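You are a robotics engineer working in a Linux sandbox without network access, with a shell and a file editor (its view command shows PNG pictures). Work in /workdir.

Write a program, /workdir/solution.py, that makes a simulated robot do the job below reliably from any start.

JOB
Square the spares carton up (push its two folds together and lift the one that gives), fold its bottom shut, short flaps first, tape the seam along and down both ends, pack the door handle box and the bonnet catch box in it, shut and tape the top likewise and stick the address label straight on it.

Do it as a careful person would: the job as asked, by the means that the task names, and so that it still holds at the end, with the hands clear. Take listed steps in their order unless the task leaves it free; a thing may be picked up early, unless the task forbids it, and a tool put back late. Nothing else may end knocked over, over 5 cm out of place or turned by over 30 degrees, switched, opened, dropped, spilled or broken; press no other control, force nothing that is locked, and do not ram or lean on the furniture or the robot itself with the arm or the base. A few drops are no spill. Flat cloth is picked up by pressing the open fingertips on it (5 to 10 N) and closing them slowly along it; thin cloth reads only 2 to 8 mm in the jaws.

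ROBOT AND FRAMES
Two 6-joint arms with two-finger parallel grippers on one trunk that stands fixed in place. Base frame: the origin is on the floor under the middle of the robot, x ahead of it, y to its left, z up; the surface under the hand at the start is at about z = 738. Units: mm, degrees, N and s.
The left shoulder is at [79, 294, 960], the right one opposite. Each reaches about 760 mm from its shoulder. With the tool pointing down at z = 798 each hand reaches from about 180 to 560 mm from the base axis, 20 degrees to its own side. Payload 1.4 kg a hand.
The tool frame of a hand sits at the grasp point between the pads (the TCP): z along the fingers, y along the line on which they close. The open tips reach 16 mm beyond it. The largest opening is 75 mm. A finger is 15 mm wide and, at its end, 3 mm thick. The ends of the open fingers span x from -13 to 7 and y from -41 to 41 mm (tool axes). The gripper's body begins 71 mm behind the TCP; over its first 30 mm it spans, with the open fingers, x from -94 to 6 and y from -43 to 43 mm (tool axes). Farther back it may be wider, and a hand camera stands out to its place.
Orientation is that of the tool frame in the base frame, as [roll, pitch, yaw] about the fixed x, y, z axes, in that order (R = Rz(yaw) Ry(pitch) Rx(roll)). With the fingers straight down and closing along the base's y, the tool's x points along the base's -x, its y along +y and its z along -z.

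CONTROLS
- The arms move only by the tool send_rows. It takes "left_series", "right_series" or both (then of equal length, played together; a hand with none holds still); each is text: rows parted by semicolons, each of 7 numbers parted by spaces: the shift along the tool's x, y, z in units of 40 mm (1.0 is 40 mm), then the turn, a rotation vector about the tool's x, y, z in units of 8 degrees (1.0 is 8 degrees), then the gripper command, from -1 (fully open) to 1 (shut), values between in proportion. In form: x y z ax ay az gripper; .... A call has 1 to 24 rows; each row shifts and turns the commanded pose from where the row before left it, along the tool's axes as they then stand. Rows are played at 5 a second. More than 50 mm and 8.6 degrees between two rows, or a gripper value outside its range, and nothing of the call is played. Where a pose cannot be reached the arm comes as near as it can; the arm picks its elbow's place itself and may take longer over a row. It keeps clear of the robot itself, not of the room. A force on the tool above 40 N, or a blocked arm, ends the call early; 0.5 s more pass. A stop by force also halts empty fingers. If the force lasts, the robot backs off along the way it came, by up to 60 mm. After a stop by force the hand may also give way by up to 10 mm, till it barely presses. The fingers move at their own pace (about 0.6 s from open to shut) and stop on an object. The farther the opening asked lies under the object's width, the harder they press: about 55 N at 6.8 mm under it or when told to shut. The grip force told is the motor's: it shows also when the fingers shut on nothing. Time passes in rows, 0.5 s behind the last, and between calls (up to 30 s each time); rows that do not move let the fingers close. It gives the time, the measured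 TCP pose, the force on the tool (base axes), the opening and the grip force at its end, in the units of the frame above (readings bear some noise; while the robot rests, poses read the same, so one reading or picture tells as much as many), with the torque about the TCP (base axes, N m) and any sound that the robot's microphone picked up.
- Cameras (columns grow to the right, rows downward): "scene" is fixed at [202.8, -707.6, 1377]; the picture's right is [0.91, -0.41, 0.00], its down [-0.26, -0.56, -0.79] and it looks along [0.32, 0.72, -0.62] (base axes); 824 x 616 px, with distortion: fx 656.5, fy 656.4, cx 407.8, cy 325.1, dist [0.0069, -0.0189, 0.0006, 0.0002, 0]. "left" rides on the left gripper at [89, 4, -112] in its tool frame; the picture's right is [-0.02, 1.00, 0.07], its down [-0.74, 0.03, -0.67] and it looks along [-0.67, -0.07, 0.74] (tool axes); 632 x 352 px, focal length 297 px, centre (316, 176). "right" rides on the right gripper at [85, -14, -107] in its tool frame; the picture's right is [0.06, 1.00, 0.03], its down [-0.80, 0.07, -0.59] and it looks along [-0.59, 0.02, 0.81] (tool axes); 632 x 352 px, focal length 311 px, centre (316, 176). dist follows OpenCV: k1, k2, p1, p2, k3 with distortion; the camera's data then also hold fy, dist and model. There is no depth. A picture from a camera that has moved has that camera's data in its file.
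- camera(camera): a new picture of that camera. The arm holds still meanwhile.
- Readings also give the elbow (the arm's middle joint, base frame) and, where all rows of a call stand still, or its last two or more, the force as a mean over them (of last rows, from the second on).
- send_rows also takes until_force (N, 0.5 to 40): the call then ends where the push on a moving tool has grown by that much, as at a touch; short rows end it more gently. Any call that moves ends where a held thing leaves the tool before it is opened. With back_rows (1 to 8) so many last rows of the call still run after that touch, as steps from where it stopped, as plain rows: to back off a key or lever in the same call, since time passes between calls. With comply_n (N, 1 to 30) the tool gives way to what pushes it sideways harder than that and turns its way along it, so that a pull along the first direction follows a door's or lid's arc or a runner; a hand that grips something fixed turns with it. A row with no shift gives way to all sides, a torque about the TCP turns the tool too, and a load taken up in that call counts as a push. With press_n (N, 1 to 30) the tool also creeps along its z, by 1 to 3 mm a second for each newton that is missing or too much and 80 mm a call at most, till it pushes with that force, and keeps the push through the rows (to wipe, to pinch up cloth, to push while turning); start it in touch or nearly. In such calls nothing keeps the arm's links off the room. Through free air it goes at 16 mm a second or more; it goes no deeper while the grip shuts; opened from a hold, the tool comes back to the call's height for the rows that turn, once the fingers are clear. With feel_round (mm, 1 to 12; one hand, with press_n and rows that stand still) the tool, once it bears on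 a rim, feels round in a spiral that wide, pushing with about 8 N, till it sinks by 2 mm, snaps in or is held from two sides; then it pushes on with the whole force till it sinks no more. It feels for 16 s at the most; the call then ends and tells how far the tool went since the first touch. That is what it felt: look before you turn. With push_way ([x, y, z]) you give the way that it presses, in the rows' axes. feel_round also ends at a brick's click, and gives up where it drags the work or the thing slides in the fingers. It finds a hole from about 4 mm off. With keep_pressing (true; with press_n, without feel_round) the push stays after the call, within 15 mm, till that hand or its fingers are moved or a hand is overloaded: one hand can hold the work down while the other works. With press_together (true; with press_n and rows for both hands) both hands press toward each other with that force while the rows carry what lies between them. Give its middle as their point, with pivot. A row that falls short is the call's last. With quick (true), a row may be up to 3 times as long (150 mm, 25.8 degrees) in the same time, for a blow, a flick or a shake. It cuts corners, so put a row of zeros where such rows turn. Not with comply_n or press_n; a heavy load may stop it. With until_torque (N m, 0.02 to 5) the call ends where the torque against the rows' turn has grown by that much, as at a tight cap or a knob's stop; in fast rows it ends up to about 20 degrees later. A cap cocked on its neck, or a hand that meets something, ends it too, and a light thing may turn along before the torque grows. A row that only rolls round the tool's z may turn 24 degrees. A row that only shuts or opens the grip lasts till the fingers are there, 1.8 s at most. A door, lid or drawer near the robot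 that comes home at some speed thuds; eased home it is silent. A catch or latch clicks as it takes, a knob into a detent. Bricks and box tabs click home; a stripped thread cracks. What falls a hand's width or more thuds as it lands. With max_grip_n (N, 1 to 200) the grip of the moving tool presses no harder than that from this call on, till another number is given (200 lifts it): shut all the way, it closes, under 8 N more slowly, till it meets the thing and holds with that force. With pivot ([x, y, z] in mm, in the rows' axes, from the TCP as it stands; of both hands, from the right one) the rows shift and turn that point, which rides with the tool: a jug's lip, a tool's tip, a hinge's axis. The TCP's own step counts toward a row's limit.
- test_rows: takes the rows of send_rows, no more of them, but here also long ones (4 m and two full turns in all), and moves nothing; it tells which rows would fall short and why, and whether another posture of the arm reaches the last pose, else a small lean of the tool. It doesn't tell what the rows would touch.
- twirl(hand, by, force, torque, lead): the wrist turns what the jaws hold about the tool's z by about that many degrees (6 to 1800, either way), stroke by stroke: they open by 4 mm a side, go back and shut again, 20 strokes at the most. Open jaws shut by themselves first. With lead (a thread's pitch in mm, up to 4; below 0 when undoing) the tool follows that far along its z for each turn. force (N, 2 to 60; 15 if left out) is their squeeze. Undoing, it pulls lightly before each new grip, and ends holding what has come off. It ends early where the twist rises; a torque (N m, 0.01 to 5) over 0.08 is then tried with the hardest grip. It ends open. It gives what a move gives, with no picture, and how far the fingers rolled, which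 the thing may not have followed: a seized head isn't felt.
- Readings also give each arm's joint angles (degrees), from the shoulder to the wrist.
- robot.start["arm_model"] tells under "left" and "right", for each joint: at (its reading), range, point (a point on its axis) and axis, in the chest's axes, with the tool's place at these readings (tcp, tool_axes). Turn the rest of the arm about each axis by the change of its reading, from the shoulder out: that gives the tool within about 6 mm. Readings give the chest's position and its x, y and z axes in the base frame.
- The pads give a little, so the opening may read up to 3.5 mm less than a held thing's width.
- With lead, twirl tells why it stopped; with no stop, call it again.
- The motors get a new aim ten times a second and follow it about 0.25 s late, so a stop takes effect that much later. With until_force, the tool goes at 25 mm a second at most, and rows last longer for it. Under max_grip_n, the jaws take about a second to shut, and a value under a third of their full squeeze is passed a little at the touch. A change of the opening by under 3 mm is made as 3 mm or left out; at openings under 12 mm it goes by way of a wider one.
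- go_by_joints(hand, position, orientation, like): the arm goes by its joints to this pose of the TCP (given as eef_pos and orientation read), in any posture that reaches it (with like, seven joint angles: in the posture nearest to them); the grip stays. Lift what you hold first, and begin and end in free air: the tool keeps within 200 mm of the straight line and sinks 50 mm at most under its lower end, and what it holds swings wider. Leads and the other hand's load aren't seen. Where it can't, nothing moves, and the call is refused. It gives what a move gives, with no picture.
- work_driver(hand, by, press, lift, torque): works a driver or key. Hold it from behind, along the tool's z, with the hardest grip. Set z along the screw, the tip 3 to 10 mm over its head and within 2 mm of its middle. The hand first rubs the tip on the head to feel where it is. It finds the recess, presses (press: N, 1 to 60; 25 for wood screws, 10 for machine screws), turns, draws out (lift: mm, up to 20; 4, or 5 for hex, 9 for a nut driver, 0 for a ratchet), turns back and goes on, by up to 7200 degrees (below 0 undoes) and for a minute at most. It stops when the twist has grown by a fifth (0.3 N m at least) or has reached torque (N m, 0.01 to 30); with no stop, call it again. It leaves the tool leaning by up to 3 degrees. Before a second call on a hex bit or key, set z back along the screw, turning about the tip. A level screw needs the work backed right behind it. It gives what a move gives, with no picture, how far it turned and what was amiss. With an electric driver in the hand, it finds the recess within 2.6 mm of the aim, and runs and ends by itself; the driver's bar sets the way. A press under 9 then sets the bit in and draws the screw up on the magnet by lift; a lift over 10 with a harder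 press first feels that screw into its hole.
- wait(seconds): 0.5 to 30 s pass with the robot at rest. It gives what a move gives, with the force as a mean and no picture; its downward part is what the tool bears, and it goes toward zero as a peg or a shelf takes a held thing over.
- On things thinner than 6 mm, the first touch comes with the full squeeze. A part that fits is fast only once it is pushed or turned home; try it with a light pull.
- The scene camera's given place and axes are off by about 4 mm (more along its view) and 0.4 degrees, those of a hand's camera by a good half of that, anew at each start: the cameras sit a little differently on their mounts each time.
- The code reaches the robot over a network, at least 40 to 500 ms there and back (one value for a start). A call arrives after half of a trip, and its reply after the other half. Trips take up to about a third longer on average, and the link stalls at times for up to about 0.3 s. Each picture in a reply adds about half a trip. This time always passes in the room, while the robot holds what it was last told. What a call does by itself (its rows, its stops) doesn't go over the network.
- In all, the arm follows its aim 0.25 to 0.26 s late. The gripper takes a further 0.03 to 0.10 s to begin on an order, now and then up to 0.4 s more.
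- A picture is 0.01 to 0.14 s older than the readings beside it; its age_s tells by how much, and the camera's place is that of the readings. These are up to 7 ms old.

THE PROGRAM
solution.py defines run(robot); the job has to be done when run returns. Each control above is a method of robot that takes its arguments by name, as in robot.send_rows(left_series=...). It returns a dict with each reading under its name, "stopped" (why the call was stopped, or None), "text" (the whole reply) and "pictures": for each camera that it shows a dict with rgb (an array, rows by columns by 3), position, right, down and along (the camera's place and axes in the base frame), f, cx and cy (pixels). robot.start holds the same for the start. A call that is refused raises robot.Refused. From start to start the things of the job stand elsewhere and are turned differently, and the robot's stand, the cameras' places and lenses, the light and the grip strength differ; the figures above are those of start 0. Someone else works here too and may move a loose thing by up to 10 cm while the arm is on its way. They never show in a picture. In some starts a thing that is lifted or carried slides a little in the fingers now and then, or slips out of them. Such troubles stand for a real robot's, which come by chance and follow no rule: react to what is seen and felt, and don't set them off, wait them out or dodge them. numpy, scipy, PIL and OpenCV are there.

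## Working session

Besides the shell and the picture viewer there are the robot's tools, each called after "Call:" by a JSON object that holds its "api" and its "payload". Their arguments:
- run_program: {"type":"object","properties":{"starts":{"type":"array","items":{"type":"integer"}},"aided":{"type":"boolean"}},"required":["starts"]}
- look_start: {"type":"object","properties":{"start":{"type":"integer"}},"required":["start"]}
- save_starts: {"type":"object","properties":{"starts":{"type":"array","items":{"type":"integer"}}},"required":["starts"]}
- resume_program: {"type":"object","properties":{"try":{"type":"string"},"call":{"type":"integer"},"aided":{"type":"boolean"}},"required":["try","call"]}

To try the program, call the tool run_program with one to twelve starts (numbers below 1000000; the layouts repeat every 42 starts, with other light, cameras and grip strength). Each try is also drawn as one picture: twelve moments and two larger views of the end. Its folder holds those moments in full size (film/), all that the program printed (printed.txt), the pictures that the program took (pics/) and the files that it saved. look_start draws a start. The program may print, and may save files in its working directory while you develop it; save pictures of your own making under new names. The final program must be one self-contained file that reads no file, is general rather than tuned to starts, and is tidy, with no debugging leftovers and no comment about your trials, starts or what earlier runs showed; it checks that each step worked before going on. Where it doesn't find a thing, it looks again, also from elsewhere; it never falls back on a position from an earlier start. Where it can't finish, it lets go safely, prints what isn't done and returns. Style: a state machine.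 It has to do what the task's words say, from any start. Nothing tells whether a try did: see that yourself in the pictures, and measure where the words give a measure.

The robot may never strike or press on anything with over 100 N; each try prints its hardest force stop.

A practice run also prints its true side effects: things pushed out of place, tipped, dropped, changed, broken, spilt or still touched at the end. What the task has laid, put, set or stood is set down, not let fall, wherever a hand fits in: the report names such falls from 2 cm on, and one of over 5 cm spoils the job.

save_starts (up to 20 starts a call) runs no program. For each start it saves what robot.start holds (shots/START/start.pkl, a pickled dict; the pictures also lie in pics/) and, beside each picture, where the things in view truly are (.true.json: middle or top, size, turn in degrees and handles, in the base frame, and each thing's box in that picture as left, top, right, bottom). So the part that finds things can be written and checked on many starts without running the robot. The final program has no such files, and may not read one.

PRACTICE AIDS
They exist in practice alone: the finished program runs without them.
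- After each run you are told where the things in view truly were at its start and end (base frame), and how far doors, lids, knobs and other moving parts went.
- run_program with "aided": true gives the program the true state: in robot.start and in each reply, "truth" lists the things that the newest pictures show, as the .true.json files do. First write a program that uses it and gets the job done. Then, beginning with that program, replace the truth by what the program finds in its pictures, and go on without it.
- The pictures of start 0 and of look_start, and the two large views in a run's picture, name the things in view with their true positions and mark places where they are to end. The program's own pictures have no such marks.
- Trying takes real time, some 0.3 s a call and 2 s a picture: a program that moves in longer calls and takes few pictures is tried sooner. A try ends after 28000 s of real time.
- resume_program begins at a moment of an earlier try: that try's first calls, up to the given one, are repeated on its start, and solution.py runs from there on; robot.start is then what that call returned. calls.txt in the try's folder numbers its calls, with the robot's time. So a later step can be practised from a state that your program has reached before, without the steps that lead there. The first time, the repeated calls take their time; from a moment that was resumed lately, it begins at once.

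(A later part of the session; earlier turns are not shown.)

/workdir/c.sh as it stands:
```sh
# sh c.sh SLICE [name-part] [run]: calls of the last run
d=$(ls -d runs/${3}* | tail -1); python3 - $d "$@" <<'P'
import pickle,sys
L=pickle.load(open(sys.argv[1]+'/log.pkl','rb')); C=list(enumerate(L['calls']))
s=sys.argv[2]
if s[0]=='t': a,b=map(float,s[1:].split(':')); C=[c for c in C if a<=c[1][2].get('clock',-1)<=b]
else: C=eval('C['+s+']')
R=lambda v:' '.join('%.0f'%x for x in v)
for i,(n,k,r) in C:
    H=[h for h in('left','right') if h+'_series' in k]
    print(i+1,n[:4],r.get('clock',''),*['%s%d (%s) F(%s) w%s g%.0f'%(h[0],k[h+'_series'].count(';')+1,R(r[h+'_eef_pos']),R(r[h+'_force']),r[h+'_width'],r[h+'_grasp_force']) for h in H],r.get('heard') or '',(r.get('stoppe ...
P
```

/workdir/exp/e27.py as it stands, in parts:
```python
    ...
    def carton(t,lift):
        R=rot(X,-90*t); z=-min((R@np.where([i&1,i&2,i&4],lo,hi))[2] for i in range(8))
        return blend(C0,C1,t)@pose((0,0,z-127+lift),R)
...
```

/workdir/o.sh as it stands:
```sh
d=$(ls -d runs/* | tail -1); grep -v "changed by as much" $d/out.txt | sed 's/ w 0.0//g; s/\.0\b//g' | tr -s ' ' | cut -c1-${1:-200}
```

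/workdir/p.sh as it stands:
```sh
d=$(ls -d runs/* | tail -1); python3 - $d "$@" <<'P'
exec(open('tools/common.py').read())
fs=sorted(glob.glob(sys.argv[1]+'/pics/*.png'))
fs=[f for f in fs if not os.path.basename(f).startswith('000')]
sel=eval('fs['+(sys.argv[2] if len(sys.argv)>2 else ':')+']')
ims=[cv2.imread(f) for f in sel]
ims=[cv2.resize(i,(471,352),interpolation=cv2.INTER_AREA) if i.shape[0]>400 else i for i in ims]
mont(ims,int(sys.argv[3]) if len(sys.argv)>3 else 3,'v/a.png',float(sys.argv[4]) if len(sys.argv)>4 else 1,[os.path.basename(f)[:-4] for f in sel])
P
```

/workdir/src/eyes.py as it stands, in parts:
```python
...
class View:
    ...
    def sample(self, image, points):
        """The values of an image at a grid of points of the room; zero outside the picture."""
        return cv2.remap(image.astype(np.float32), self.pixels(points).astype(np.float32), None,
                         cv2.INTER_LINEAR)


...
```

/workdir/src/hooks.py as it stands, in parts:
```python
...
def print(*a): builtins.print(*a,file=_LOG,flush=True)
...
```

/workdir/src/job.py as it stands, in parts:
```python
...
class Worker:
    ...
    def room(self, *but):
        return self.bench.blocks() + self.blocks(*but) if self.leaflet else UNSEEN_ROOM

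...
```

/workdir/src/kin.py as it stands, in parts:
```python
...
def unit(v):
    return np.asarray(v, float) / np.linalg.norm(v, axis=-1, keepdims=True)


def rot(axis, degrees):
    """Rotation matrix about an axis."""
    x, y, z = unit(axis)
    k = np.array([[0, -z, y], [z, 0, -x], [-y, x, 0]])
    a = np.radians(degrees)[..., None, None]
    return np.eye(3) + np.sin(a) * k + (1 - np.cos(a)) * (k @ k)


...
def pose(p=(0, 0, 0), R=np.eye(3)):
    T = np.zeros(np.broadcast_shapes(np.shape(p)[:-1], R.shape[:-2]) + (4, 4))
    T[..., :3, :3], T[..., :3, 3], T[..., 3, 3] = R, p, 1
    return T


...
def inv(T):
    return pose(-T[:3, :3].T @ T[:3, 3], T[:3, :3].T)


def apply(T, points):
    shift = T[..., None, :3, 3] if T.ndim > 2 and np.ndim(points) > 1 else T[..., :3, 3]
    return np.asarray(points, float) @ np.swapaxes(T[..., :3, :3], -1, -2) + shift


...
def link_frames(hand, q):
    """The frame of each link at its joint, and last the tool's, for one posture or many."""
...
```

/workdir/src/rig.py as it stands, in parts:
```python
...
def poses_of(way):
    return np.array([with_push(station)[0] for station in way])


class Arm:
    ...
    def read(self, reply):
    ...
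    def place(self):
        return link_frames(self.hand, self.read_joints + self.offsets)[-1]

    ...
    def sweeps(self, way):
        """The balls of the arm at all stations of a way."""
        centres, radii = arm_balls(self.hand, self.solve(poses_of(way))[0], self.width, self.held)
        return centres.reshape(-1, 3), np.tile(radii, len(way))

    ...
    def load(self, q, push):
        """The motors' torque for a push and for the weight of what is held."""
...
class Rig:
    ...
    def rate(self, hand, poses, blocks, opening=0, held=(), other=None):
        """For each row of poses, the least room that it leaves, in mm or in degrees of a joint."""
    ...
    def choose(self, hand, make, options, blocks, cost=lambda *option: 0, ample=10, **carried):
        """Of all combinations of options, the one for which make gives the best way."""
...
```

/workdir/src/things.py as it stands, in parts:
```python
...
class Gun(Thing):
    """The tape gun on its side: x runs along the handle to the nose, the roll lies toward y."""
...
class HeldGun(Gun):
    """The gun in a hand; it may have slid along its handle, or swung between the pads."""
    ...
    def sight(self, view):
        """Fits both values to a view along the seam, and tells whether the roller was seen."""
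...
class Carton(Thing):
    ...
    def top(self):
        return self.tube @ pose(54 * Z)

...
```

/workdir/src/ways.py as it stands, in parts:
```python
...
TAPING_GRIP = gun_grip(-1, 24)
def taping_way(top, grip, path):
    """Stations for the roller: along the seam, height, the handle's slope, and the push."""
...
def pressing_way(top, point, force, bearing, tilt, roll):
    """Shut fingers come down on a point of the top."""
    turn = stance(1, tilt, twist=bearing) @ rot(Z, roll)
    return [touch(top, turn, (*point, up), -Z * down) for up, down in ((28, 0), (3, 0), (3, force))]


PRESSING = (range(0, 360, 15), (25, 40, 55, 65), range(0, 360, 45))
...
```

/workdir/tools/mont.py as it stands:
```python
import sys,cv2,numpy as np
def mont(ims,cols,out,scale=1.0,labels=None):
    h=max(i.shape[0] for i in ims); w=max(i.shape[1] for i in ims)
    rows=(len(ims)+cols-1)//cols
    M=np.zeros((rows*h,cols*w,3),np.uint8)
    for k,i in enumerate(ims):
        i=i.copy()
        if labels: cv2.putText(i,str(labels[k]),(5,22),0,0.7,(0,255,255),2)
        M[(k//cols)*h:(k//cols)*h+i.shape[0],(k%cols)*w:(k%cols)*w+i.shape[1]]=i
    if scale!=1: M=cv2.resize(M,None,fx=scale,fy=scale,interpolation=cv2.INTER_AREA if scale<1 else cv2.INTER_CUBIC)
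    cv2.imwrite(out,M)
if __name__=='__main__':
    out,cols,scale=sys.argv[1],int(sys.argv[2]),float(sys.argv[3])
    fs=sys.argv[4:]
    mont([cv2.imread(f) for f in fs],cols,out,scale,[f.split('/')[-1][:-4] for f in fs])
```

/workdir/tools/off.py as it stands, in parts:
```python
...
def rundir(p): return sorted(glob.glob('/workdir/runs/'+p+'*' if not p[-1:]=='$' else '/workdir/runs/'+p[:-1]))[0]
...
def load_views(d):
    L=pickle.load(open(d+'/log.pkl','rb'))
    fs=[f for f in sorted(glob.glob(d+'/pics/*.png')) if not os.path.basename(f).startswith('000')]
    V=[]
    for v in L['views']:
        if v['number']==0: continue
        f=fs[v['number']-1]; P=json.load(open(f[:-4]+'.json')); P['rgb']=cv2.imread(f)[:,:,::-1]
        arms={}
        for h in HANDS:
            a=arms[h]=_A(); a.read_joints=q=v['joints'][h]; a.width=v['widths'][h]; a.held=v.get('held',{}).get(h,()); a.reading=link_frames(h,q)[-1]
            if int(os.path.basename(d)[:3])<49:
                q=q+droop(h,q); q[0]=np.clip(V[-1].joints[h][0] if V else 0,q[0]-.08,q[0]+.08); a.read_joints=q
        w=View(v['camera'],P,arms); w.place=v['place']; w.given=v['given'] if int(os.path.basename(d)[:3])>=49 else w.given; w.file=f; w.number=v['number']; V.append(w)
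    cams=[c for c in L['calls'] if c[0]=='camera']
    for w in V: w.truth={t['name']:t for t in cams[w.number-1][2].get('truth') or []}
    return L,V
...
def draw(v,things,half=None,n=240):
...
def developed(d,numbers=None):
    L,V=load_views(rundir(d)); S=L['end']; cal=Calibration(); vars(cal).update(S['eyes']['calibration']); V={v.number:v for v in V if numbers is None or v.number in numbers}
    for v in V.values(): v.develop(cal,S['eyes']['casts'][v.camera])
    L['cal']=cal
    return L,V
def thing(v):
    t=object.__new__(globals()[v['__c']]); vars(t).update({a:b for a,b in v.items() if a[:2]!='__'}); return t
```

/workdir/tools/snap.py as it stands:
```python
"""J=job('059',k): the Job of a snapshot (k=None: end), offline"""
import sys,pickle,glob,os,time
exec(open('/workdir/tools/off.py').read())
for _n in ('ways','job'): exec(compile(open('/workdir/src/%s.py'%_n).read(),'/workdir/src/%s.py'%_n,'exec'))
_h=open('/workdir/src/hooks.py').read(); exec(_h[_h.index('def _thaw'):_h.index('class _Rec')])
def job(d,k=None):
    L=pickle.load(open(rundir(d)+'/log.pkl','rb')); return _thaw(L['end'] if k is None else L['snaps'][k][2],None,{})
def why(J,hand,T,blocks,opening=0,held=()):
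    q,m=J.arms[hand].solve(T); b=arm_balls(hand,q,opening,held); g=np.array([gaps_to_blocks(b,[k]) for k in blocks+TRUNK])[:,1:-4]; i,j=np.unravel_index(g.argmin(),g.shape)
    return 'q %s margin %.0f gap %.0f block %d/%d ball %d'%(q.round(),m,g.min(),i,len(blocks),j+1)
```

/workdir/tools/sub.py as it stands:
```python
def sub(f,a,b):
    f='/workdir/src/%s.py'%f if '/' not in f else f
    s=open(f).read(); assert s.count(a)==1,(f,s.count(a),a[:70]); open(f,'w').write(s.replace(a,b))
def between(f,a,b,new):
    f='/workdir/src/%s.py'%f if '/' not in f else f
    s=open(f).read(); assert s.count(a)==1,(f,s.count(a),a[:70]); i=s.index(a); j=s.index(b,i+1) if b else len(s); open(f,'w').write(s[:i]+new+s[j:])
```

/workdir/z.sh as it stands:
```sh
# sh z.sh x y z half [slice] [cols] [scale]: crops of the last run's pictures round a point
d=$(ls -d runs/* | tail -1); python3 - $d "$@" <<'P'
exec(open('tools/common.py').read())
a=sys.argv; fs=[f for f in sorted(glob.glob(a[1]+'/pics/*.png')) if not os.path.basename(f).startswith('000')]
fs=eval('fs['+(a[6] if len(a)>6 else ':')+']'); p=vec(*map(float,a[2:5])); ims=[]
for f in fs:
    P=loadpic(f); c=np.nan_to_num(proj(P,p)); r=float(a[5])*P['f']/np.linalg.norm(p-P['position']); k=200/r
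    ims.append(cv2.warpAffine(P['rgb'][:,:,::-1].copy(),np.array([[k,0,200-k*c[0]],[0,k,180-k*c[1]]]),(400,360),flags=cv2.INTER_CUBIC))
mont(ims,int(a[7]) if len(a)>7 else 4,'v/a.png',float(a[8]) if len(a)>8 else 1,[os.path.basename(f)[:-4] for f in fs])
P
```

```bash
cd /workdir && sh o.sh | grep -v 'heard: rip$'
```

```text
0 pack t1044 cpu0
 see bonnet #1 (334 261 20) err [2 1 0] -0.1 0.33
 choose left (1, 16, 0)
 t1054 l [-262 148 78] lag [0 0 0] w75 
 see bonnet #2 (336 260 21) err [4 0 0] 0.1 0.51
 see bonnet #2 (336 260 21) err [4 0 0] 0.1 0.46
 t1058 l [-261 149 13] lag [0 0 0] w75 
 t1059 l [-261 149 13] lag [0 0 0] w75 
 t1064 l [-264 144 76] lag [1 1 3] w48 
 t1069 l [ -8 1 240] lag [ 0 -1 0] w48 
 t1075 l [ 10 -42 37] lag [ 2 1 -1] w48 
 t1081 l [ -4 1 230] lag [ 1 -1 5] w58 
1 check_pack t1082 cpu1
 see carton #5 (387 -34 -51) err [0 1 2] -0.7 skew 92/93 rblf 0/0 3/1 0/-1 0/0 0.67
 see bonnet #5 (364 -66 -52) err [-2 -2 -8] -0.5 0.23
2 fold_short t1098 cpu6
 choose left (-1, 35, 25)
 choose right (1, 35, 25)
 t1112 l [-84 12 78] lag [ 2 -2 -3] w0 r [124 -67 73] lag [ 2 -2 1] w0 
 t1113 l [-82 12 78] lag [ 2 -3 -3] w0 r [124 -69 73] lag [ 3 -1 1] w0 
 t1114 l [-82 12 78] lag [ 2 -4 -3] w0 r [124 -69 73] lag [ 4 -1 1] w0 
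 t1116 l [-137 -3 73] lag [1 3 1] w0 r [135 0 74] lag [1 0 0] w0 
 see carton #8 (379 -69 -72) err [ 1 -1 2] 0.1 skew 92/93 rblf 0/0 3/1 0/-1 0/0 0.73
 choose left (-1, 35, 0)
 choose right (1, 35, 5)
 t1140 l [-55 3 127] lag [ 7 -1 -19] w0 r [114 0 85] lag [-2 0 1] w0 lt65
 t1144 l [-135 -2 157] lag [0 1 0] w0 r [135 1 87] lag [0 1 0] w0 lt35
 t1152 l [-113 0 89] lag [ 1 0 -3] w0 r [ 61 1 116] lag [-13 -3 -7] w0 lt35 rt77
 t1157 l [-136 -2 86] lag [1 1 0] w0 r [135 0 155] lag [0 1 1] w0 lt35 rt41
 see carton #11 (380 -68 -73) err [ 0 -1 2] -0.6 skew 92/93 rblf 42/41 3/-1 36/35 0/0 0.74
 choose left (-1, 16)
 choose right (1, 16)
 t1177 l [-75 -36 63] lag [ 4 1 -3] w0 r [ 75 -36 66] lag [-1 -1 -6] w0 lt149 rt139
 t1195 l [-101 -37 154] lag [1 1 0] w0 r [102 -36 153] lag [1 0 0] w0 rt84
 see carton #14 (380 -68 -74) err [ 0 -1 2] -0.7 skew 92/93 rblf 84/84 0/-1 87/90 0/0 0.69
3 fold_long t1208 cpu21
 choose left (-1, 35, 25)
 choose right (1, 35, 25)
 t1218 l [-87 -41 78] lag [ 0 -13 -3] w0 r [108 67 70] lag [-12 5 4] w0 rt84
 t1219 l [-86 -54 78] lag [ 0 -9 -3] w0 r [99 74 71] lag [-11 2 4] w0 rt84
 t1220 l [-86 -54 78] lag [-1 -9 -3] w0 r [99 74 71] lag [-12 1 4] w0 rt84
 t1222 l [-137 -2 74] lag [1 2 1] w0 r [136 -1 73] lag [0 1 2] w0 rt84
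 see carton #17 (392 -73 -39) err [0 0 2] -0.1 skew 92/93 rblf 84/84 0/-1 93/90 0/0 0.75
 choose left (-60,)
 choose right (18,)
 t1246 l [-72 77 157] lag [ 3 0 -1] w40 r [ 2 -26 136] lag [ 1 -1 -1] w75 rt84
 t1249 r [ 1 -30 97] lag [2 3 3] w75 lt99 rt98
 t1253 l [-72 32 133] lag [ 2 -1 -3] w3 bt-8 ft61 lt99 rt98
 t1265 l [-71 46 149] lag [ 2 1 -2] w3 ft36 lt99 rt98
 t1269 l [-122 31 173] lag [ 0 -1 -1] w40 r [ 1 -27 207] lag [2 0 4] w75 ft35 rt84
 see carton #20 (392 -76 -39) err [-1 -2 2] -0.6 skew 93/92 rblf 84/84 36/35 99/90 0/-1 0.61
 choose left (-1, 35, -15)
 choose right (1, 35, 0)
 t1296 l [-11 23 112] lag [ 7 -5 0] w0 r [ 3 -80 90] lag [ 0 -2 1] w0 
 t1310 l [ -5 105 163] lag [ 1 0 -3] w0 r [ 4 -103 88] lag [-1 -2 2] w0 ft53 rt85
 t1318 l [-5 84 90] lag [ 2 -2 0] w0 r [ 1 -22 110] lag [2 4 2] w0 ft53
 t1332 l [ -4 104 93] lag [ 1 1 -3] w0 r [ 4 -103 158] lag [ 0 -2 2] w0 bt53 ft53
 see carton #23 (395 -73 -36) err [ 0 -1 2] -0.2 skew 91/92 rblf 90/88 54/53 90/90 54/53 0.82
4 take_gun t1345 cpu35
 choose left (1, 35, 25)
 choose right (1, 35, 35)
 t1358 l [-84 2 75] lag [ 4 -5 -1] w0 r [140 -21 70] lag [1 1 5] w0 bt53 ft53
 t1359 l [-83 2 75] lag [ 5 -8 -1] w0 r [140 -21 70] lag [2 1 5] w0 bt53 ft53
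 t1360 l [-81 1 75] lag [ 3 -10 -1] w0 r [143 -21 70] lag [1 2 5] w0 bt53 ft53
 t1362 l [-137 2 74] lag [ 1 -2 0] w0 r [135 1 73] lag [ 1 -1 1] w0 bt53 ft53
 see carton #26 (413 -101 -43) err [-2 -2 2] -0.4 skew 92/92 rblf 87/88 54/53 90/90 54/53 0.82
 see tape g #27 (495 -536 33) err [4 6 0] 1.2 0.66
 t1392 r [ 359 -324 76] lag [0 0 0] w49 bt53 ft53
 see tape g #28 (495 -536 32) err [5 5 0] 1.1 0.62
 see tape g #28 (495 -536 32) err [4 5 0] 1 0.63
 t1396 r [ 361 -325 13] lag [-2 1 -2] w49 bt53 ft53
 t1397 r [ 359 -324 11] lag [-1 1 0] w49 bt53 ft53
 t1400 r [ 439 -137 51] lag [1 0 4] w22 bt53 ft53
5 tape t1401 cpu42
 see carton #30 (412 -100 -43) err [-3 -1 2] -0.3 skew 91/92 rblf 87/88 54/53 90/90 54/53 0.83
 choose left (40,)
 t1414 r [ 441 -138 -18] lag [1 0 5] w22 bt53 ft53
 t1423 r [151 2 72] lag [-1 -2 -2] w22 bt53 ft53
 sight #31 slid 4 swung 2.8 support 608
 t1429 l [-78 -1 7] lag [13 1 -7] w69 
 t1432 r [149 1 -17] lag [ 1 -1 -3] w22 
 t1433 r [136 1 -53] lag [-1 -1 -1] w22 
 t1434 r [122 -1 -56] lag [-1 1 2] w22 
 t1436 r [121 0 -56] lag [0 0 2] w22 
 t1437 r [120 0 -40] lag [1 0 4] w22 
 t1438 r [121 -1 -19] lag [0 1 1] w22 
 t1439 r [115 4 -2] lag [ 6 -4 -4] w22 
 t1440 r [108 2 7] lag [11 -2 0] w22 
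 t1441 r [106 -4 17] lag [1 4 0] w22 
 t1442 r [ 94 -11 4] lag [ 6 11 9] w22 
 t1443 r [93 -7 5] lag [1 7 8] w22 
 t1444 r [91 -2 6] lag [-9 2 7] w22 
 t1446 r [75 3 6] lag [-11 -3 7] w22 
 t1447 r [48 3 6] lag [-2 -3 6] w22 
 t1448 r [28 1 6] lag [ 0 -1 6] w22 
 t1451 l [-91 2 52] lag [ 1 -2 -2] w70 
 t1454 r [26 0 6] lag [2 0 6] w22 
 t1455 r [2 0 7] lag [7 0 6] w22 
 t1456 r [-13 0 7] lag [3 0 6] w22 
 t1458 r [-29 0 7] lag [0 0 6] w22 
 t1459 r [-48 -1 7] lag [0 1 6] w22 
 t1460 r [-67 -2 7] lag [0 2 6] w22 
 t1462 r [-85 -1 7] lag [-1 1 5] w22 
 choose left (30, 65, 225)
 t1469 l [16 12 8] lag [-1 3 -5] w0 
 t1470 r [-97 1 7] lag [ 2 -1 6] w22 
 t1471 r [-110 3 2] lag [ 6 -3 11] w22 
 t1472 r [-117 3 5] lag [ 0 -3 6] w22 
 t1474 r [-113 -2 -4] lag [-9 2 -4] w22 
 t1475 r [-113 -1 -10] lag [-8 1 -4] w22 
 t1476 r [-112 -1 -24] lag [-9 1 -3] w22 
 t1477 r [-113 -2 -42] lag [-8 2 1] w22 
 ! 1477.9 heard: rip, snap, rip
 t1478 r [-113 0 -57] lag [-8 0 2] w22 
 ! 1479.2 heard: snap
 t1479 r [-114 1 -58] lag [-7 -1 1] w22 
 t1480 r [-119 2 -58] lag [-4 -2 0] w22 
 t1482 r [-124 10 -52] lag [ -2 -10 -7] w22 
 t1485 r [-156 -2 38] lag [1 2 7] w22 
 t1488 l [13 13 27] lag [2 2 1] w0 
 t1505 r [ 443 -136 -62] lag [-1 -2 -1] w22 
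 t1506 r [ 442 -138 -63] lag [0 0 0] w22 
 t1507 r [ 443 -137 -73] lag [-1 -1 -5] w22 
 t1510 r [ 358 -319 -39] lag [ 3 -1 8] w42 
6 check_tape t1511 cpu48
 see carton #34 (414 -100 -43) err [-1 -1 2] -0.6 skew 92/92 rblf 102/90 105/90 105/90 105/90 0.92
[17. 20. 21. 21. 21.] [80. 78. 72. 65. 67. 67. 67. 68. 66. 67. 65. 41. 42. 44. 46. nan 49. 54. 67. 65. 65. 66. 67. 69. 70.] [nan nan nan nan nan]
7 label t1531 cpu50
 see addres #37 (557 207 -100) err [ 0 -2 0] -0.5 0.61
 choose left (1, 30, 20)
 t1552 l [-185 269 -42] lag [1 1 0] w30 
 t1553 l [-185 270 -42] lag [1 0 0] w30 
label: stopped in row 5 (left hand): the force on the tool passed its limit at 40 N (the readings are from after the stop); the commanded pose is now the measured one
8 recover t1556 cpu51
 t1559 l [-185 271 133] lag [ 0 -1 5] w30 
 see carton #40 (414 -101 -43) err [-2 -2 2] -0.4 skew 92/92 rblf 93/90 93/90 93/90 99/90 0.92
 see carton #40 (409 -109 -42) err [ -6 -10 25] 1.2 skew 85/92 rblf 99/90 72/90 99/90 78/90 0.72
9 label t1577 cpu57
 see addres #41 (557 207 -100) err [ 0 -2 0] -0.9 0.59
 choose left (1, 30, 20)
 t1597 l [-183 270 -42] lag [0 1 0] w30 
 t1598 l [-183 271 -42] lag [0 1 0] w30 
 t1599 l [-167 293 -40] lag [-1 -1 -2] w30 
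 t1606 l [-226 255 48] lag [-1 -2 0] w0 
 t1610 l [-43 43 95] lag [1 1 1] w0 
 t1620 l [-38 41 14] lag [ -5 2 -10] w0 
 choose right (75, 25, 135)
 t1629 r [39 36 2] lag [ 1 -1 1] w0 
 t1632 l [-80 43 9] lag [-2 1 -2] w10 
 t1639 r [40 34 26] lag [0 1 2] w0 
 choose right (75, 25, 90)
 t1644 r [-1 34 1] lag [1 1 2] w0 
 t1646 r [ 0 34 25] lag [0 1 3] w0 
 choose right (75, 25, 90)
 t1650 r [-48 35 1] lag [3 0 2] w0 
 t1653 r [-45 34 26] lag [0 1 2] w0 
 see carton #50 (414 -100 -43) err [-2 -1 2] -0.4 skew 92/92 rblf 102/90 96/90 102/90 99/90 0.64
10 clear t1667 cpu63
 see tape g #51 (502 -525 34) err [5 8 0] 1.5 0.66
 t1676 r [ 360 -309 79] lag [-1 0 -1] w48 
 see tape g #52 (503 -526 34) err [6 7 0] 1.2 0.78
 see tape g #52 (503 -526 34) err [6 8 0] 1.6 0.73
 t1680 r [ 361 -309 14] lag [-1 0 -1] w48 
 t1681 r [ 360 -309 13] lag [0 0 0] w48 
 t1684 r [ 434 -124 48] lag [2 1 7] w22 
 t1688 r [ 512 -249 43] lag [0 4 3] w22 
 t1689 r [ 512 -246 43] lag [0 1 3] w22 
 t1690 r [ 505 -248 29] lag [7 3 2] w22 
 t1693 r [ 322 -313 74] lag [ 2 -2 4] w42 
11 clear t1694 cpu64
 see tape g #53 (483 -540 -12) err [7 0 1] 1.2 0.70
The carton is packed, taped and labelled.
```

```bash
cd /workdir; sh c.sh t1550:1560; sh c.sh t1596:1634 address; sh p.sh 31:50 5 0.6
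```

```text
247 send 1551.0 l2 (439 204 829) F(1 -0 1) w29.9 g0  
248 send 1552.4 l4 (458 208 815) F(-1 -0 1) w29.9 g0  
249 send 1553.2 l1 (459 208 815) F(-3 0 2) w30.2 g0  
250 send 1555.1 l5 (460 209 816) F(-0 -0 -1) w29.9 g0  stopped in row 5 (left hand): the force on the too
251 wait 1556.3  
252 send 1557.1 l1 (460 210 816) F(-1 0 -0) w29.9 g0  
253 send 1559.1 l7 (461 210 883) F(0 -0 -1) w29.9 g0  
254 go_b 1559.9  
274 send 1596.9 l4 (459 208 815) F(-2 0 3) w29.9 g0   | 545 205 814 -101.0 0 
275 send 1597.7 l1 (459 208 815) F(-4 0 2) w29.9 g0   | 545 205 814 -101.0 0 
276 send 1599.3 l5 (486 214 818) F(-1 -1 0) w29.9 g0   | 545 205 814 -101.0 0 
277 send 1600.5 l1 (494 212 838) F(-2 -1 3) w0.3 g59   | 551 206 826 -98.0 10 
278 send 1605.5 l22 (418 226 907) F(-0 0 -1) w0.3 g60   | 464 219 866 -98.0 41 
279 wait 1606.6   | 464 219 866 -98.0 41 
281 send 1609.1 l8 (401 -48 957) F(-1 2 -0) w0.3 g60   | 431 -69 909 -130.0 52 
282 send 1609.9 l1 (398 -50 956) F(-0 0 -1) w0.3 g60   | 432 -73 911 -130.0 45 
283 wait 1611.0   | 432 -73 911 -130.0 45 
285 send 1613.4 r7 (360 -170 1000) F(1 -0 1) w41.9 g0   | 432 -73 911 -130.0 45 
286 wait 1614.5   | 432 -73 911 -130.0 45 
288 wait 1615.8   | 432 -73 911 -130.0 45 
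290 send 1620.3 l19 (401 -55 874) F(0 0 2) w0.3 g61   | 447 -83 858 -130.0 10 
291 wait 1621.5   | 447 -83 858 -130.0 10 
294 send 1623.1 r1 (360 -168 1000) F(0 0 0) w0.0 g42   | 447 -83 858 -130.0 10 
295 send 1626.9 r16 (466 -108 887) F(1 0 -0) w0.0 g42   | 447 -83 858 -130.0 10 
296 send 1629.1 r8 (464 -105 857) F(0 0 9) w0.0 g42   | 447 -83 858 -130.0 10 
297 send 1630.1 l1 (402 -55 876) F(1 -0 0) w10.4 g0   | 446 -83 854 -132.0 2 
298 send 1632.5 l9 (372 -25 868) F(1 -2 -1) w10.1 g0   | 444 -81 845 -132.0 2 
```

View /workdir/v/a.png

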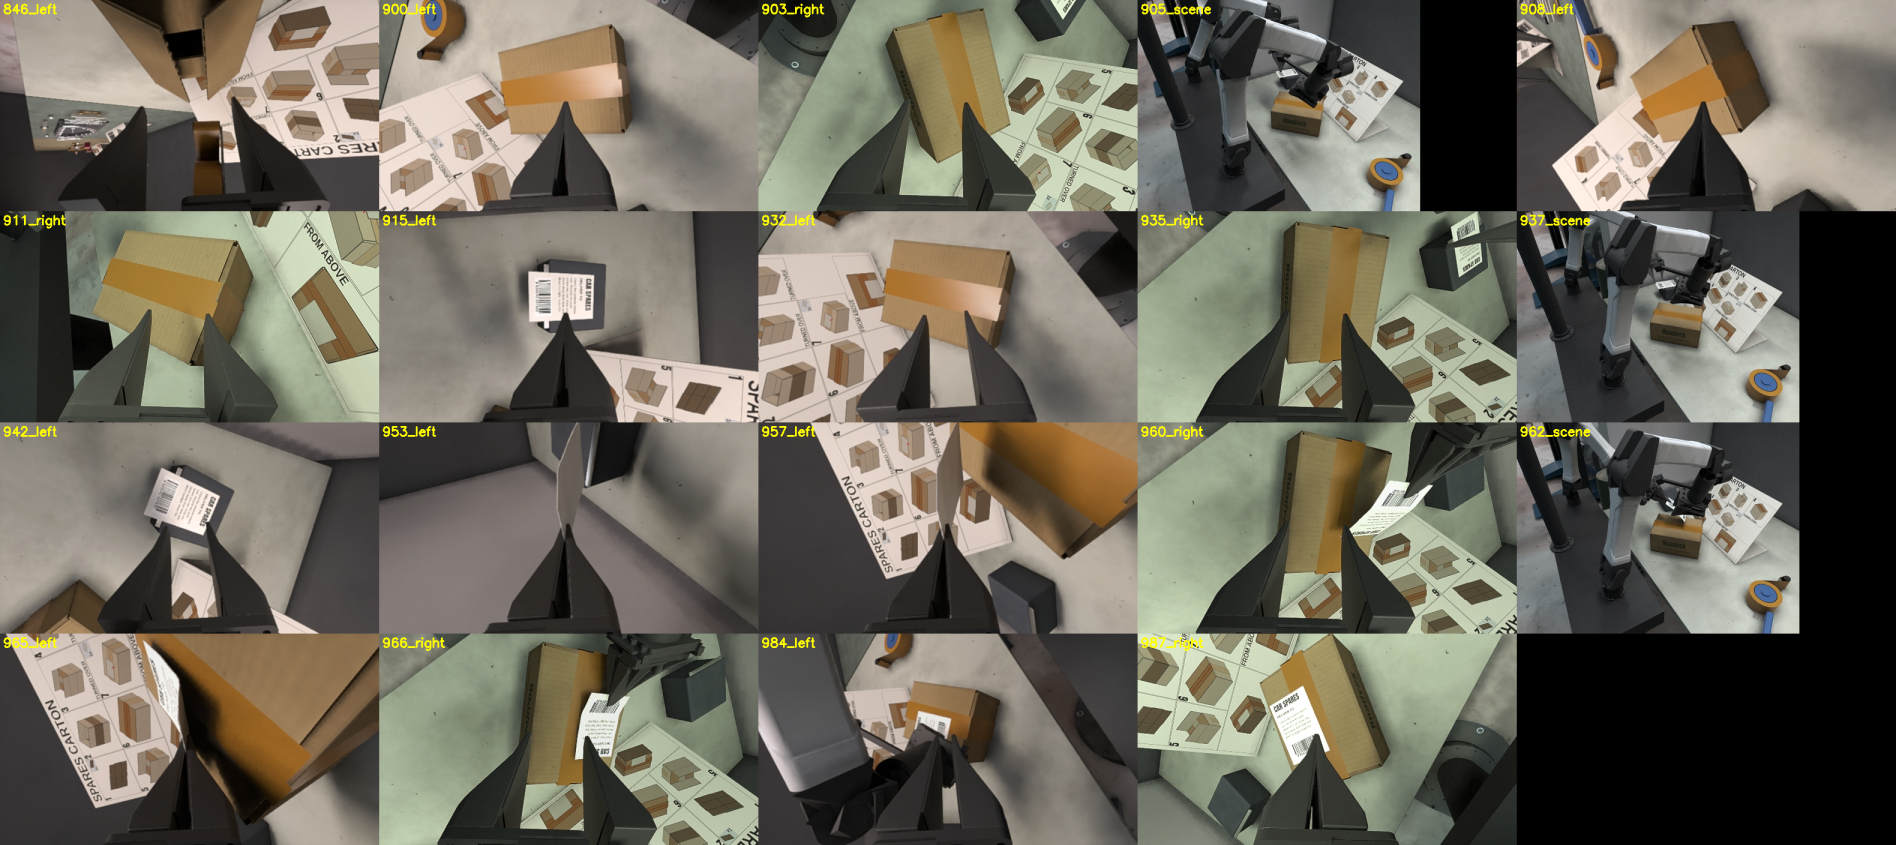

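```bash
cd /workdir && python3 - <<'E'
exec(open('/workdir/tools/snap.py').read())
J=job('060',5); a=J.arms['right']
for sl in (30,34,38,42):
    way=taping_way(J.carton.top,a.grip,[(-95,12.5,sl,0),(-121,-8,sl,0),(-121,-55,sl,0)])
    print(sl,*[why(J,'right',T,J.room(J.carton),22,a.held) for T,_ in way],sep='\n   ')
    o=a.sweeps(way)
    r=J.rig.choose('left',partial(pressing_way,J.carton.top,(15,15),15),PRESSING,J.room(J.carton),cost=lambda b,t,r:t/3,ample=30,other=o); print('  ',r,J.rig.rate('left',np.array([poses_of(pressing_way(J.carton.top,(15,15),15,*r))]),J.room(J.carton),other=o))
# true slope from readings
for d,k,t0,t1 in (('060',5,1469,1483),('058',1,773,785)):
    J=job(d,k); a=J.arms['right']; L=pickle.load(open(rundir(d)+'/log.pkl','rb'))
    for n,kw,r in L['calls']:
        if t0<=r.get('clock',0)<=t1 and 'right_series' in kw:
            a.read(r); G=inv(J.carton.top)@a.place@inv(a.grip); print(r['clock'],apply(G,Gun.point).round(),'slope %.1f'%np.degrees(np.arctan2(-G[2,0],G[0,0])),'axis',G[:3,2].round(2)*57,np.round(r['right_force']),r.get('heard'))
L,V=developed('060',range(32,37)); c=thing(L['snaps'][7][2]['carton'])
for v in V.values(): print(v.camera,unit(apply(inv(c.top),v.place[:3,3])-(109,0,-26)),apply(inv(c.top),v.place[:3,3]))
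E
```

```text
30
   q [ 88.  12. 129. -26. -61. -41.] margin 27 gap 13 block 8/7 ball 7
   q [ 92.  18. 126. -27. -63. -38.] margin 25 gap -2 block 8/7 ball 7
   q [ 92.  26. 129. -37. -63. -38.] margin 25 gap -2 block 8/7 ball 7
   (30, 55, 225) [27.7]
34
   q [ 87.   8. 129. -21. -58. -37.] margin 30 gap 21 block 8/7 ball 7
   q [ 90.  14. 126. -22. -61. -34.] margin 27 gap 6 block 8/7 ball 7
   q [ 90.  21. 130. -33. -61. -34.] margin 27 gap 6 block 8/7 ball 7
   (30, 65, 270) [27.5]
38
   q [ 85.   4. 129. -17. -55. -33.] margin 33 gap 30 block 8/7 ball 7
   q [ 88.   9. 127. -18. -58. -30.] margin 30 gap 15 block 8/7 ball 7
   q [ 88.  16. 131. -30. -58. -30.] margin 30 gap 15 block 8/7 ball 7
   (30, 65, 225) [27.2]
42
   q [ 83.  -0. 129. -13. -51. -30.] margin 37 gap 39 block 8/7 ball 7
   q [ 86.   6. 127. -15. -54. -27.] margin 34 gap 24 block 8/7 ball 7
   q [ 86.  12. 133. -27. -54. -27.] margin 34 gap 24 block 8/7 ball 7
   (30, 65, 225) [27.2]
1470.4 [-96. -10.   3.] slope 42.0 axis [ -1.1 -57.    2.3] [-0. -1. -1.] None
1471.4 [-110.   -8.   -1.] slope 43.4 axis [ -1.7 -57.    1.7] [ 0. -0. -4.] None
1472.4 [-116.   -8.    2.] slope 42.2 axis [ -2.3 -57.    1.1] [-0. -1. -4.] None
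1473.6 [-111.  -13.   -6.] slope 40.3 axis [ -2.9 -57.    1.7] [-1. -0. -3.] None
1475.0 [-110.  -13.  -12.] slope 40.9 axis [ -2.9 -57.    1.7] [-1.  0. -4.] rip
1475.9 [-109.  -14.  -26.] slope 41.1 axis [ -2.9 -57.    1.7] [-3.  5. -4.] rip
1476.9 [-109.  -14.  -44.] slope 41.7 axis [ -2.3 -57.    2.9] [-3.  2. -3.] None
1477.9 [-109.  -13.  -59.] slope 41.8 axis [ -2.3 -57.    2.3] [-2.  2. -3.] rip, snap, rip
1479.2 [-111.  -12.  -61.] slope 50.9 axis [ -1.1 -57.    2.3] [-6.  3. -3.] snap
1480.3 [-117.  -10.  -61.] slope 61.1 axis [ -1.1 -57.    1.7] [-5.  5. -2.] None
1481.6 [-122.   -2.  -56.] slope 70.0 axis [ -1.1 -57.    1.1] [-4.  4. -2.] None
773.5 [-93.  -1.   5.] slope 41.7 axis [ -0. -57.   0.] [ 1.  0. -0.] None
774.5 [-106.    1.    1.] slope 42.7 axis [  0.6 -57.    0. ] [ 0.  0. -4.] None
775.5 [-114.   -1.    2.] slope 42.4 axis [ -0.6 -57.   -0. ] [ 0. -0. -4.] None
776.8 [-108.   -3.   -5.] slope 40.7 axis [ -1.7 -57.    0. ] [-0. -2. -4.] None
777.8 [-107.   -2.   -7.] slope 41.2 axis [ -1.7 -57.   -1.1] [-3.  2. -3.] rip
778.8 [-108.   -5.  -32.] slope 41.5 axis [ -0.  -57.    1.1] [-3.  4. -2.] rip
779.7 [-108.   -5.  -46.] slope 41.6 axis [ -0.  -57.    1.1] [-3.  3. -3.] rip
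780.8 [-108.   -4.  -59.] slope 41.7 axis [ -0.6 -57.    0.6] [-4.  2. -4.] None
782.0 [-110.   -1.  -63.] slope 51.7 axis [ -1.1 -57.   -0. ] [-4.  4. -3.] snap
783.1 [-115.    3.  -59.] slope 61.1 axis [ -0.  -57.   -0.6] [-5.  4. -1.] None
784.4 [-120.   12.  -51.] slope 70.0 axis [ -0.6 -57.   -2.3] [-5.  4.  0.] None
left [-0.6  0.   0.8] [-147.5   11.9  274.5]
right [-0.4 -0.4  0.8] [ -33.7 -138.2  278.1]
scene [-0.  -0.8  0.6] [ 105.9 -716.5  555.9]
left [-0.9 -0.   0.5] [-263.3   -2.5  196.9]
right [ 0.4 -0.1  0.9] [205.8 -32.2 193.7]
```

```bash
cd /workdir && python3 - <<'E'
exec(open('/workdir/tools/snap.py').read())
ims=[]
for d,n,k in (('060',31,6),('058',8,2)):
    L,V=developed(d,[n,35,36]); v=V[n]; tool=link_frames('right',v.joints['right']+L['cal'].offsets['right'])[-1]
    h=HeldGun(tool,TAPING_GRIP); h.sight(v); print(h.slid,h.swung)
    c=thing(L['snaps'][k][2]['carton']); c.back=c.front=53
    v.rgb=np.clip(v.rgb*1.6,0,255).astype(np.uint8)
    ims.append(cv2.resize(draw(v,[h,c])[:,170:470],None,fx=2,fy=2))
    if d=='060':
        for m,e in ((35,-1),(36,1)):
            g=apply(c.top@pose((109*e,0,0),rot(Y,90*e)),np.moveaxis(np.mgrid[-110:110:.5,-80:80:.5,:1][...,0],0,-1)); im=V[m].sample(V[m].rgb,g)[:,:,::-1]; ims.append(np.clip(im*1.8,0,255).astype(np.uint8))
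H=max(i.shape[0] for i in ims); cv2.imwrite('v/a.png',np.hstack([np.pad(i,((0,H-i.shape[0]),(0,4),(0,0))) for i in ims]))
E
```

```text
-35.0 19.90000000000009
2.0 0.1000000000000476
```

View /workdir/v/a.png

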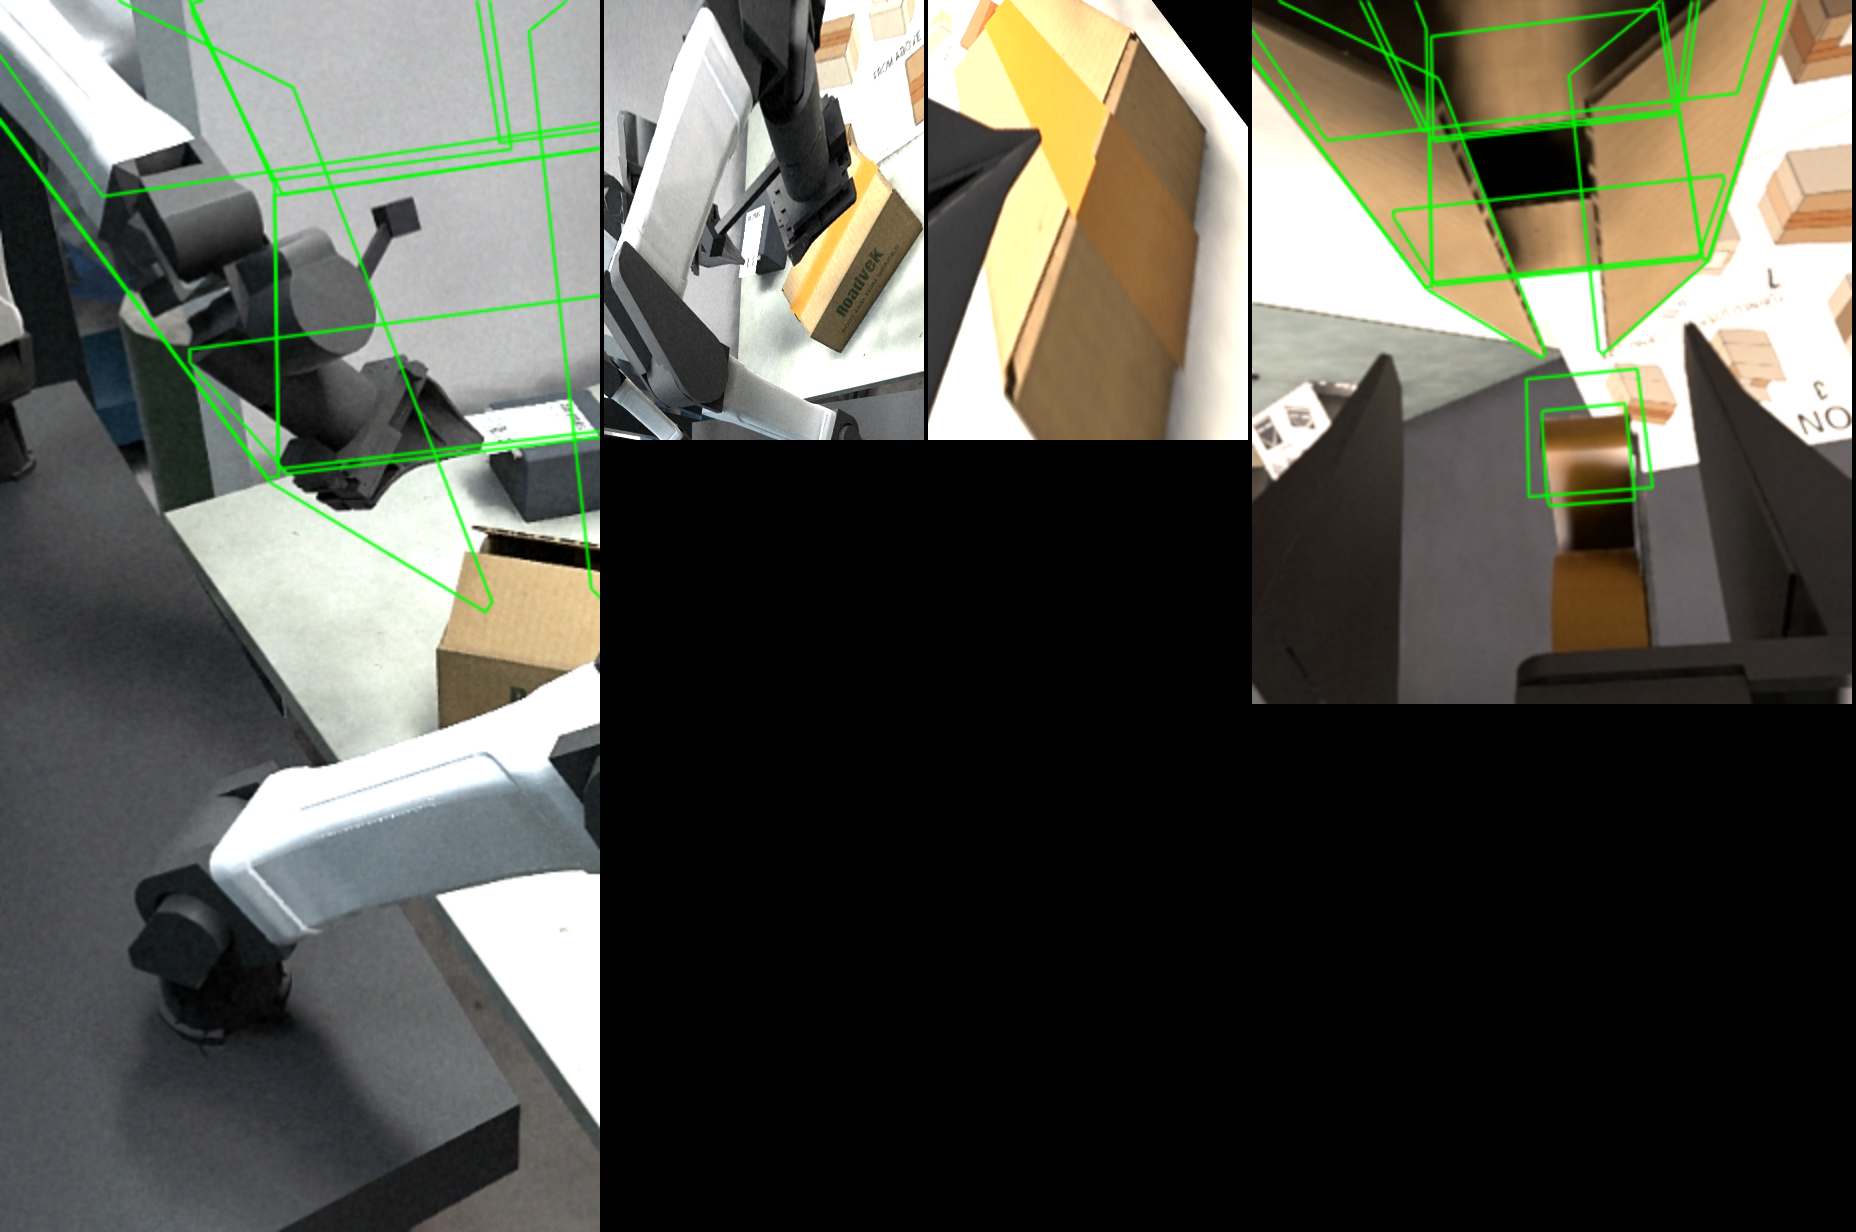

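```bash
cd /workdir && ls runs/060_start13/pics | head -4; python3 - <<'E'
exec(open('/workdir/tools/sub.py').read())
sub('tools/off.py',"    V=[]\n","    V=[]; fs=fs[len(fs)-sum(c[0]=='camera' for c in L['calls']):]\n")
open('tools/off.py','a').write('''def row(ims,f='/workdir/v/a.png'):
    H=max(i.shape[0] for i in ims); cv2.imwrite(f,np.hstack([np.pad(i,((0,H-i.shape[0]),(0,4),(0,0))) for i in ims]))
''')
exec(open('/workdir/tools/snap.py').read())
ims=[]
for d,n,k in (('060',31,6),):
    L,V=developed(d,[n,35,36]); v=V[n]; tool=link_frames('right',v.joints['right']+L['cal'].offsets['right'])[-1]
    h=HeldGun(tool,TAPING_GRIP); h.sight(v); print(h.slid,h.swung)
    c=thing(L['snaps'][k+1][2]['carton']); c.back=c.front=53
    v.rgb=np.clip(v.rgb*1.6,0,255).astype(np.uint8)
    ims.append(cv2.resize(draw(v,[h])[130:,240:440],None,fx=2,fy=2))
    if d=='060':
        for m,e in ((35,-1),(36,1)):
            g=apply(c.top@pose((109*e,0,-50),rot(Y,90*e)),np.moveaxis(np.mgrid[-70:70:.5,-80:80:.5,:1][...,0],0,-1)); im=V[m].sample(V[m].rgb,g)[:,:,::-1]; ims.append(np.clip(im*1.8,0,255).astype(np.uint8))
row(ims)
E
```

```text
1012_right.json
1012_right.png
677_left.json
677_left.png
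-35.0 19.90000000000009
```

View /workdir/v/a.png

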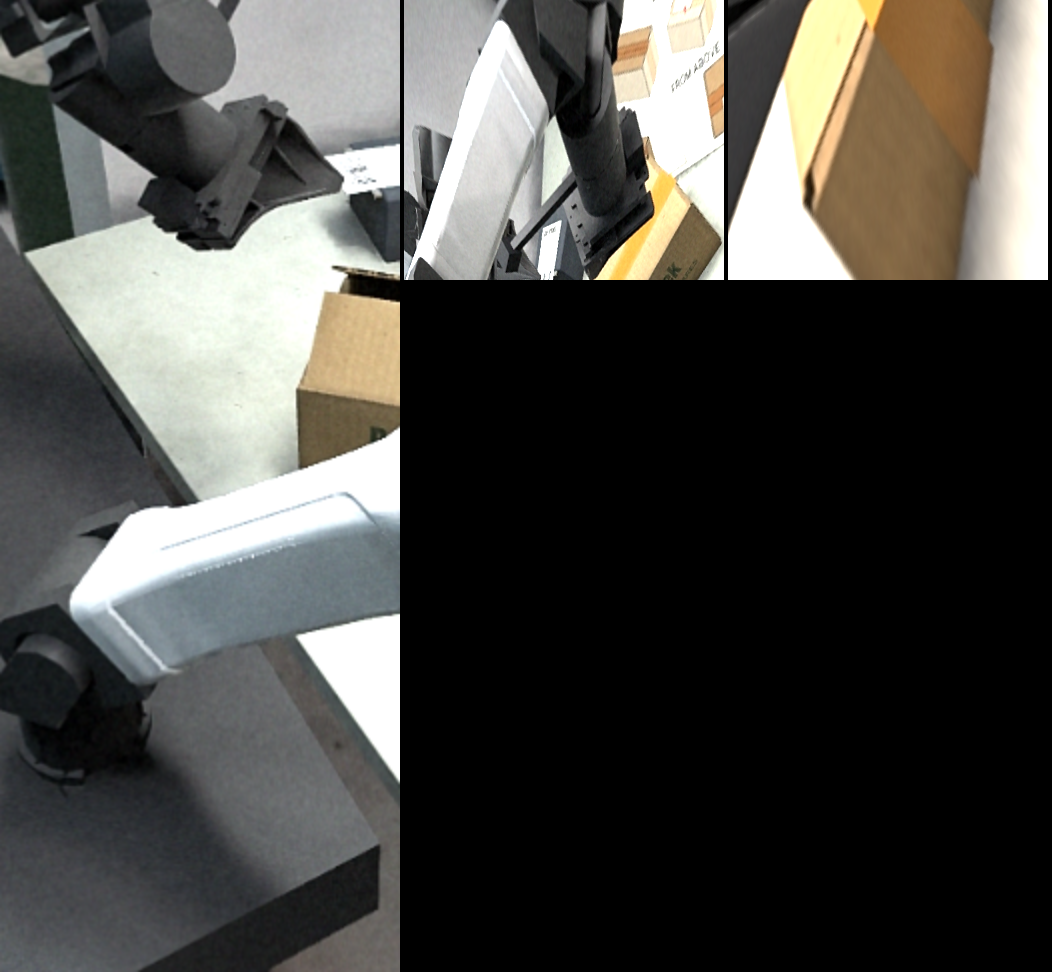

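```bash
cd /workdir && sed -i "s#sorted(glob.glob(d+'/pics/\*.png'))#sorted(glob.glob(d+'/pics/*.png'),key=lambda f:int(os.path.basename(f).split('_')[0]))#" tools/off.py && sed -i "s#sorted(glob.glob(\(sys.argv\|a\)\[1\]+'/pics/\*.png'))#sorted(glob.glob(\1[1]+'/pics/*.png'),key=lambda f:int(os.path.basename(f).split('_')[0]))#" p.sh z.sh && python3 - <<'E'
exec(open('/workdir/tools/snap.py').read())
ims=[]
for d,n,k in (('060',31,6),):
    L,V=developed(d,[n,35,36]); v=V[n]; tool=link_frames('right',v.joints['right']+L['cal'].offsets['right'])[-1]
    h=HeldGun(tool,TAPING_GRIP); h.sight(v); print(h.slid,h.swung)
    c=thing(L['snaps'][k+1][2]['carton']); c.back=c.front=53
    v.rgb=np.clip(v.rgb*1.6,0,255).astype(np.uint8)
    ims.append(cv2.resize(draw(v,[h])[170:320,240:440],None,fx=2,fy=2))
    if d=='060':
        for m,e in ((35,-1),(36,1)):
            g=apply(c.top@pose((109*e,0,-50),rot(Y,90*e)),np.moveaxis(np.mgrid[-70:70:.5,-80:80:.5,:1][...,0],0,-1)); im=V[m].sample(V[m].rgb,g)[:,:,::-1]; ims.append(np.clip(im*1.8,0,255).astype(np.uint8))
row(ims)
E
```

```text
6.0 2.800000000000054
```

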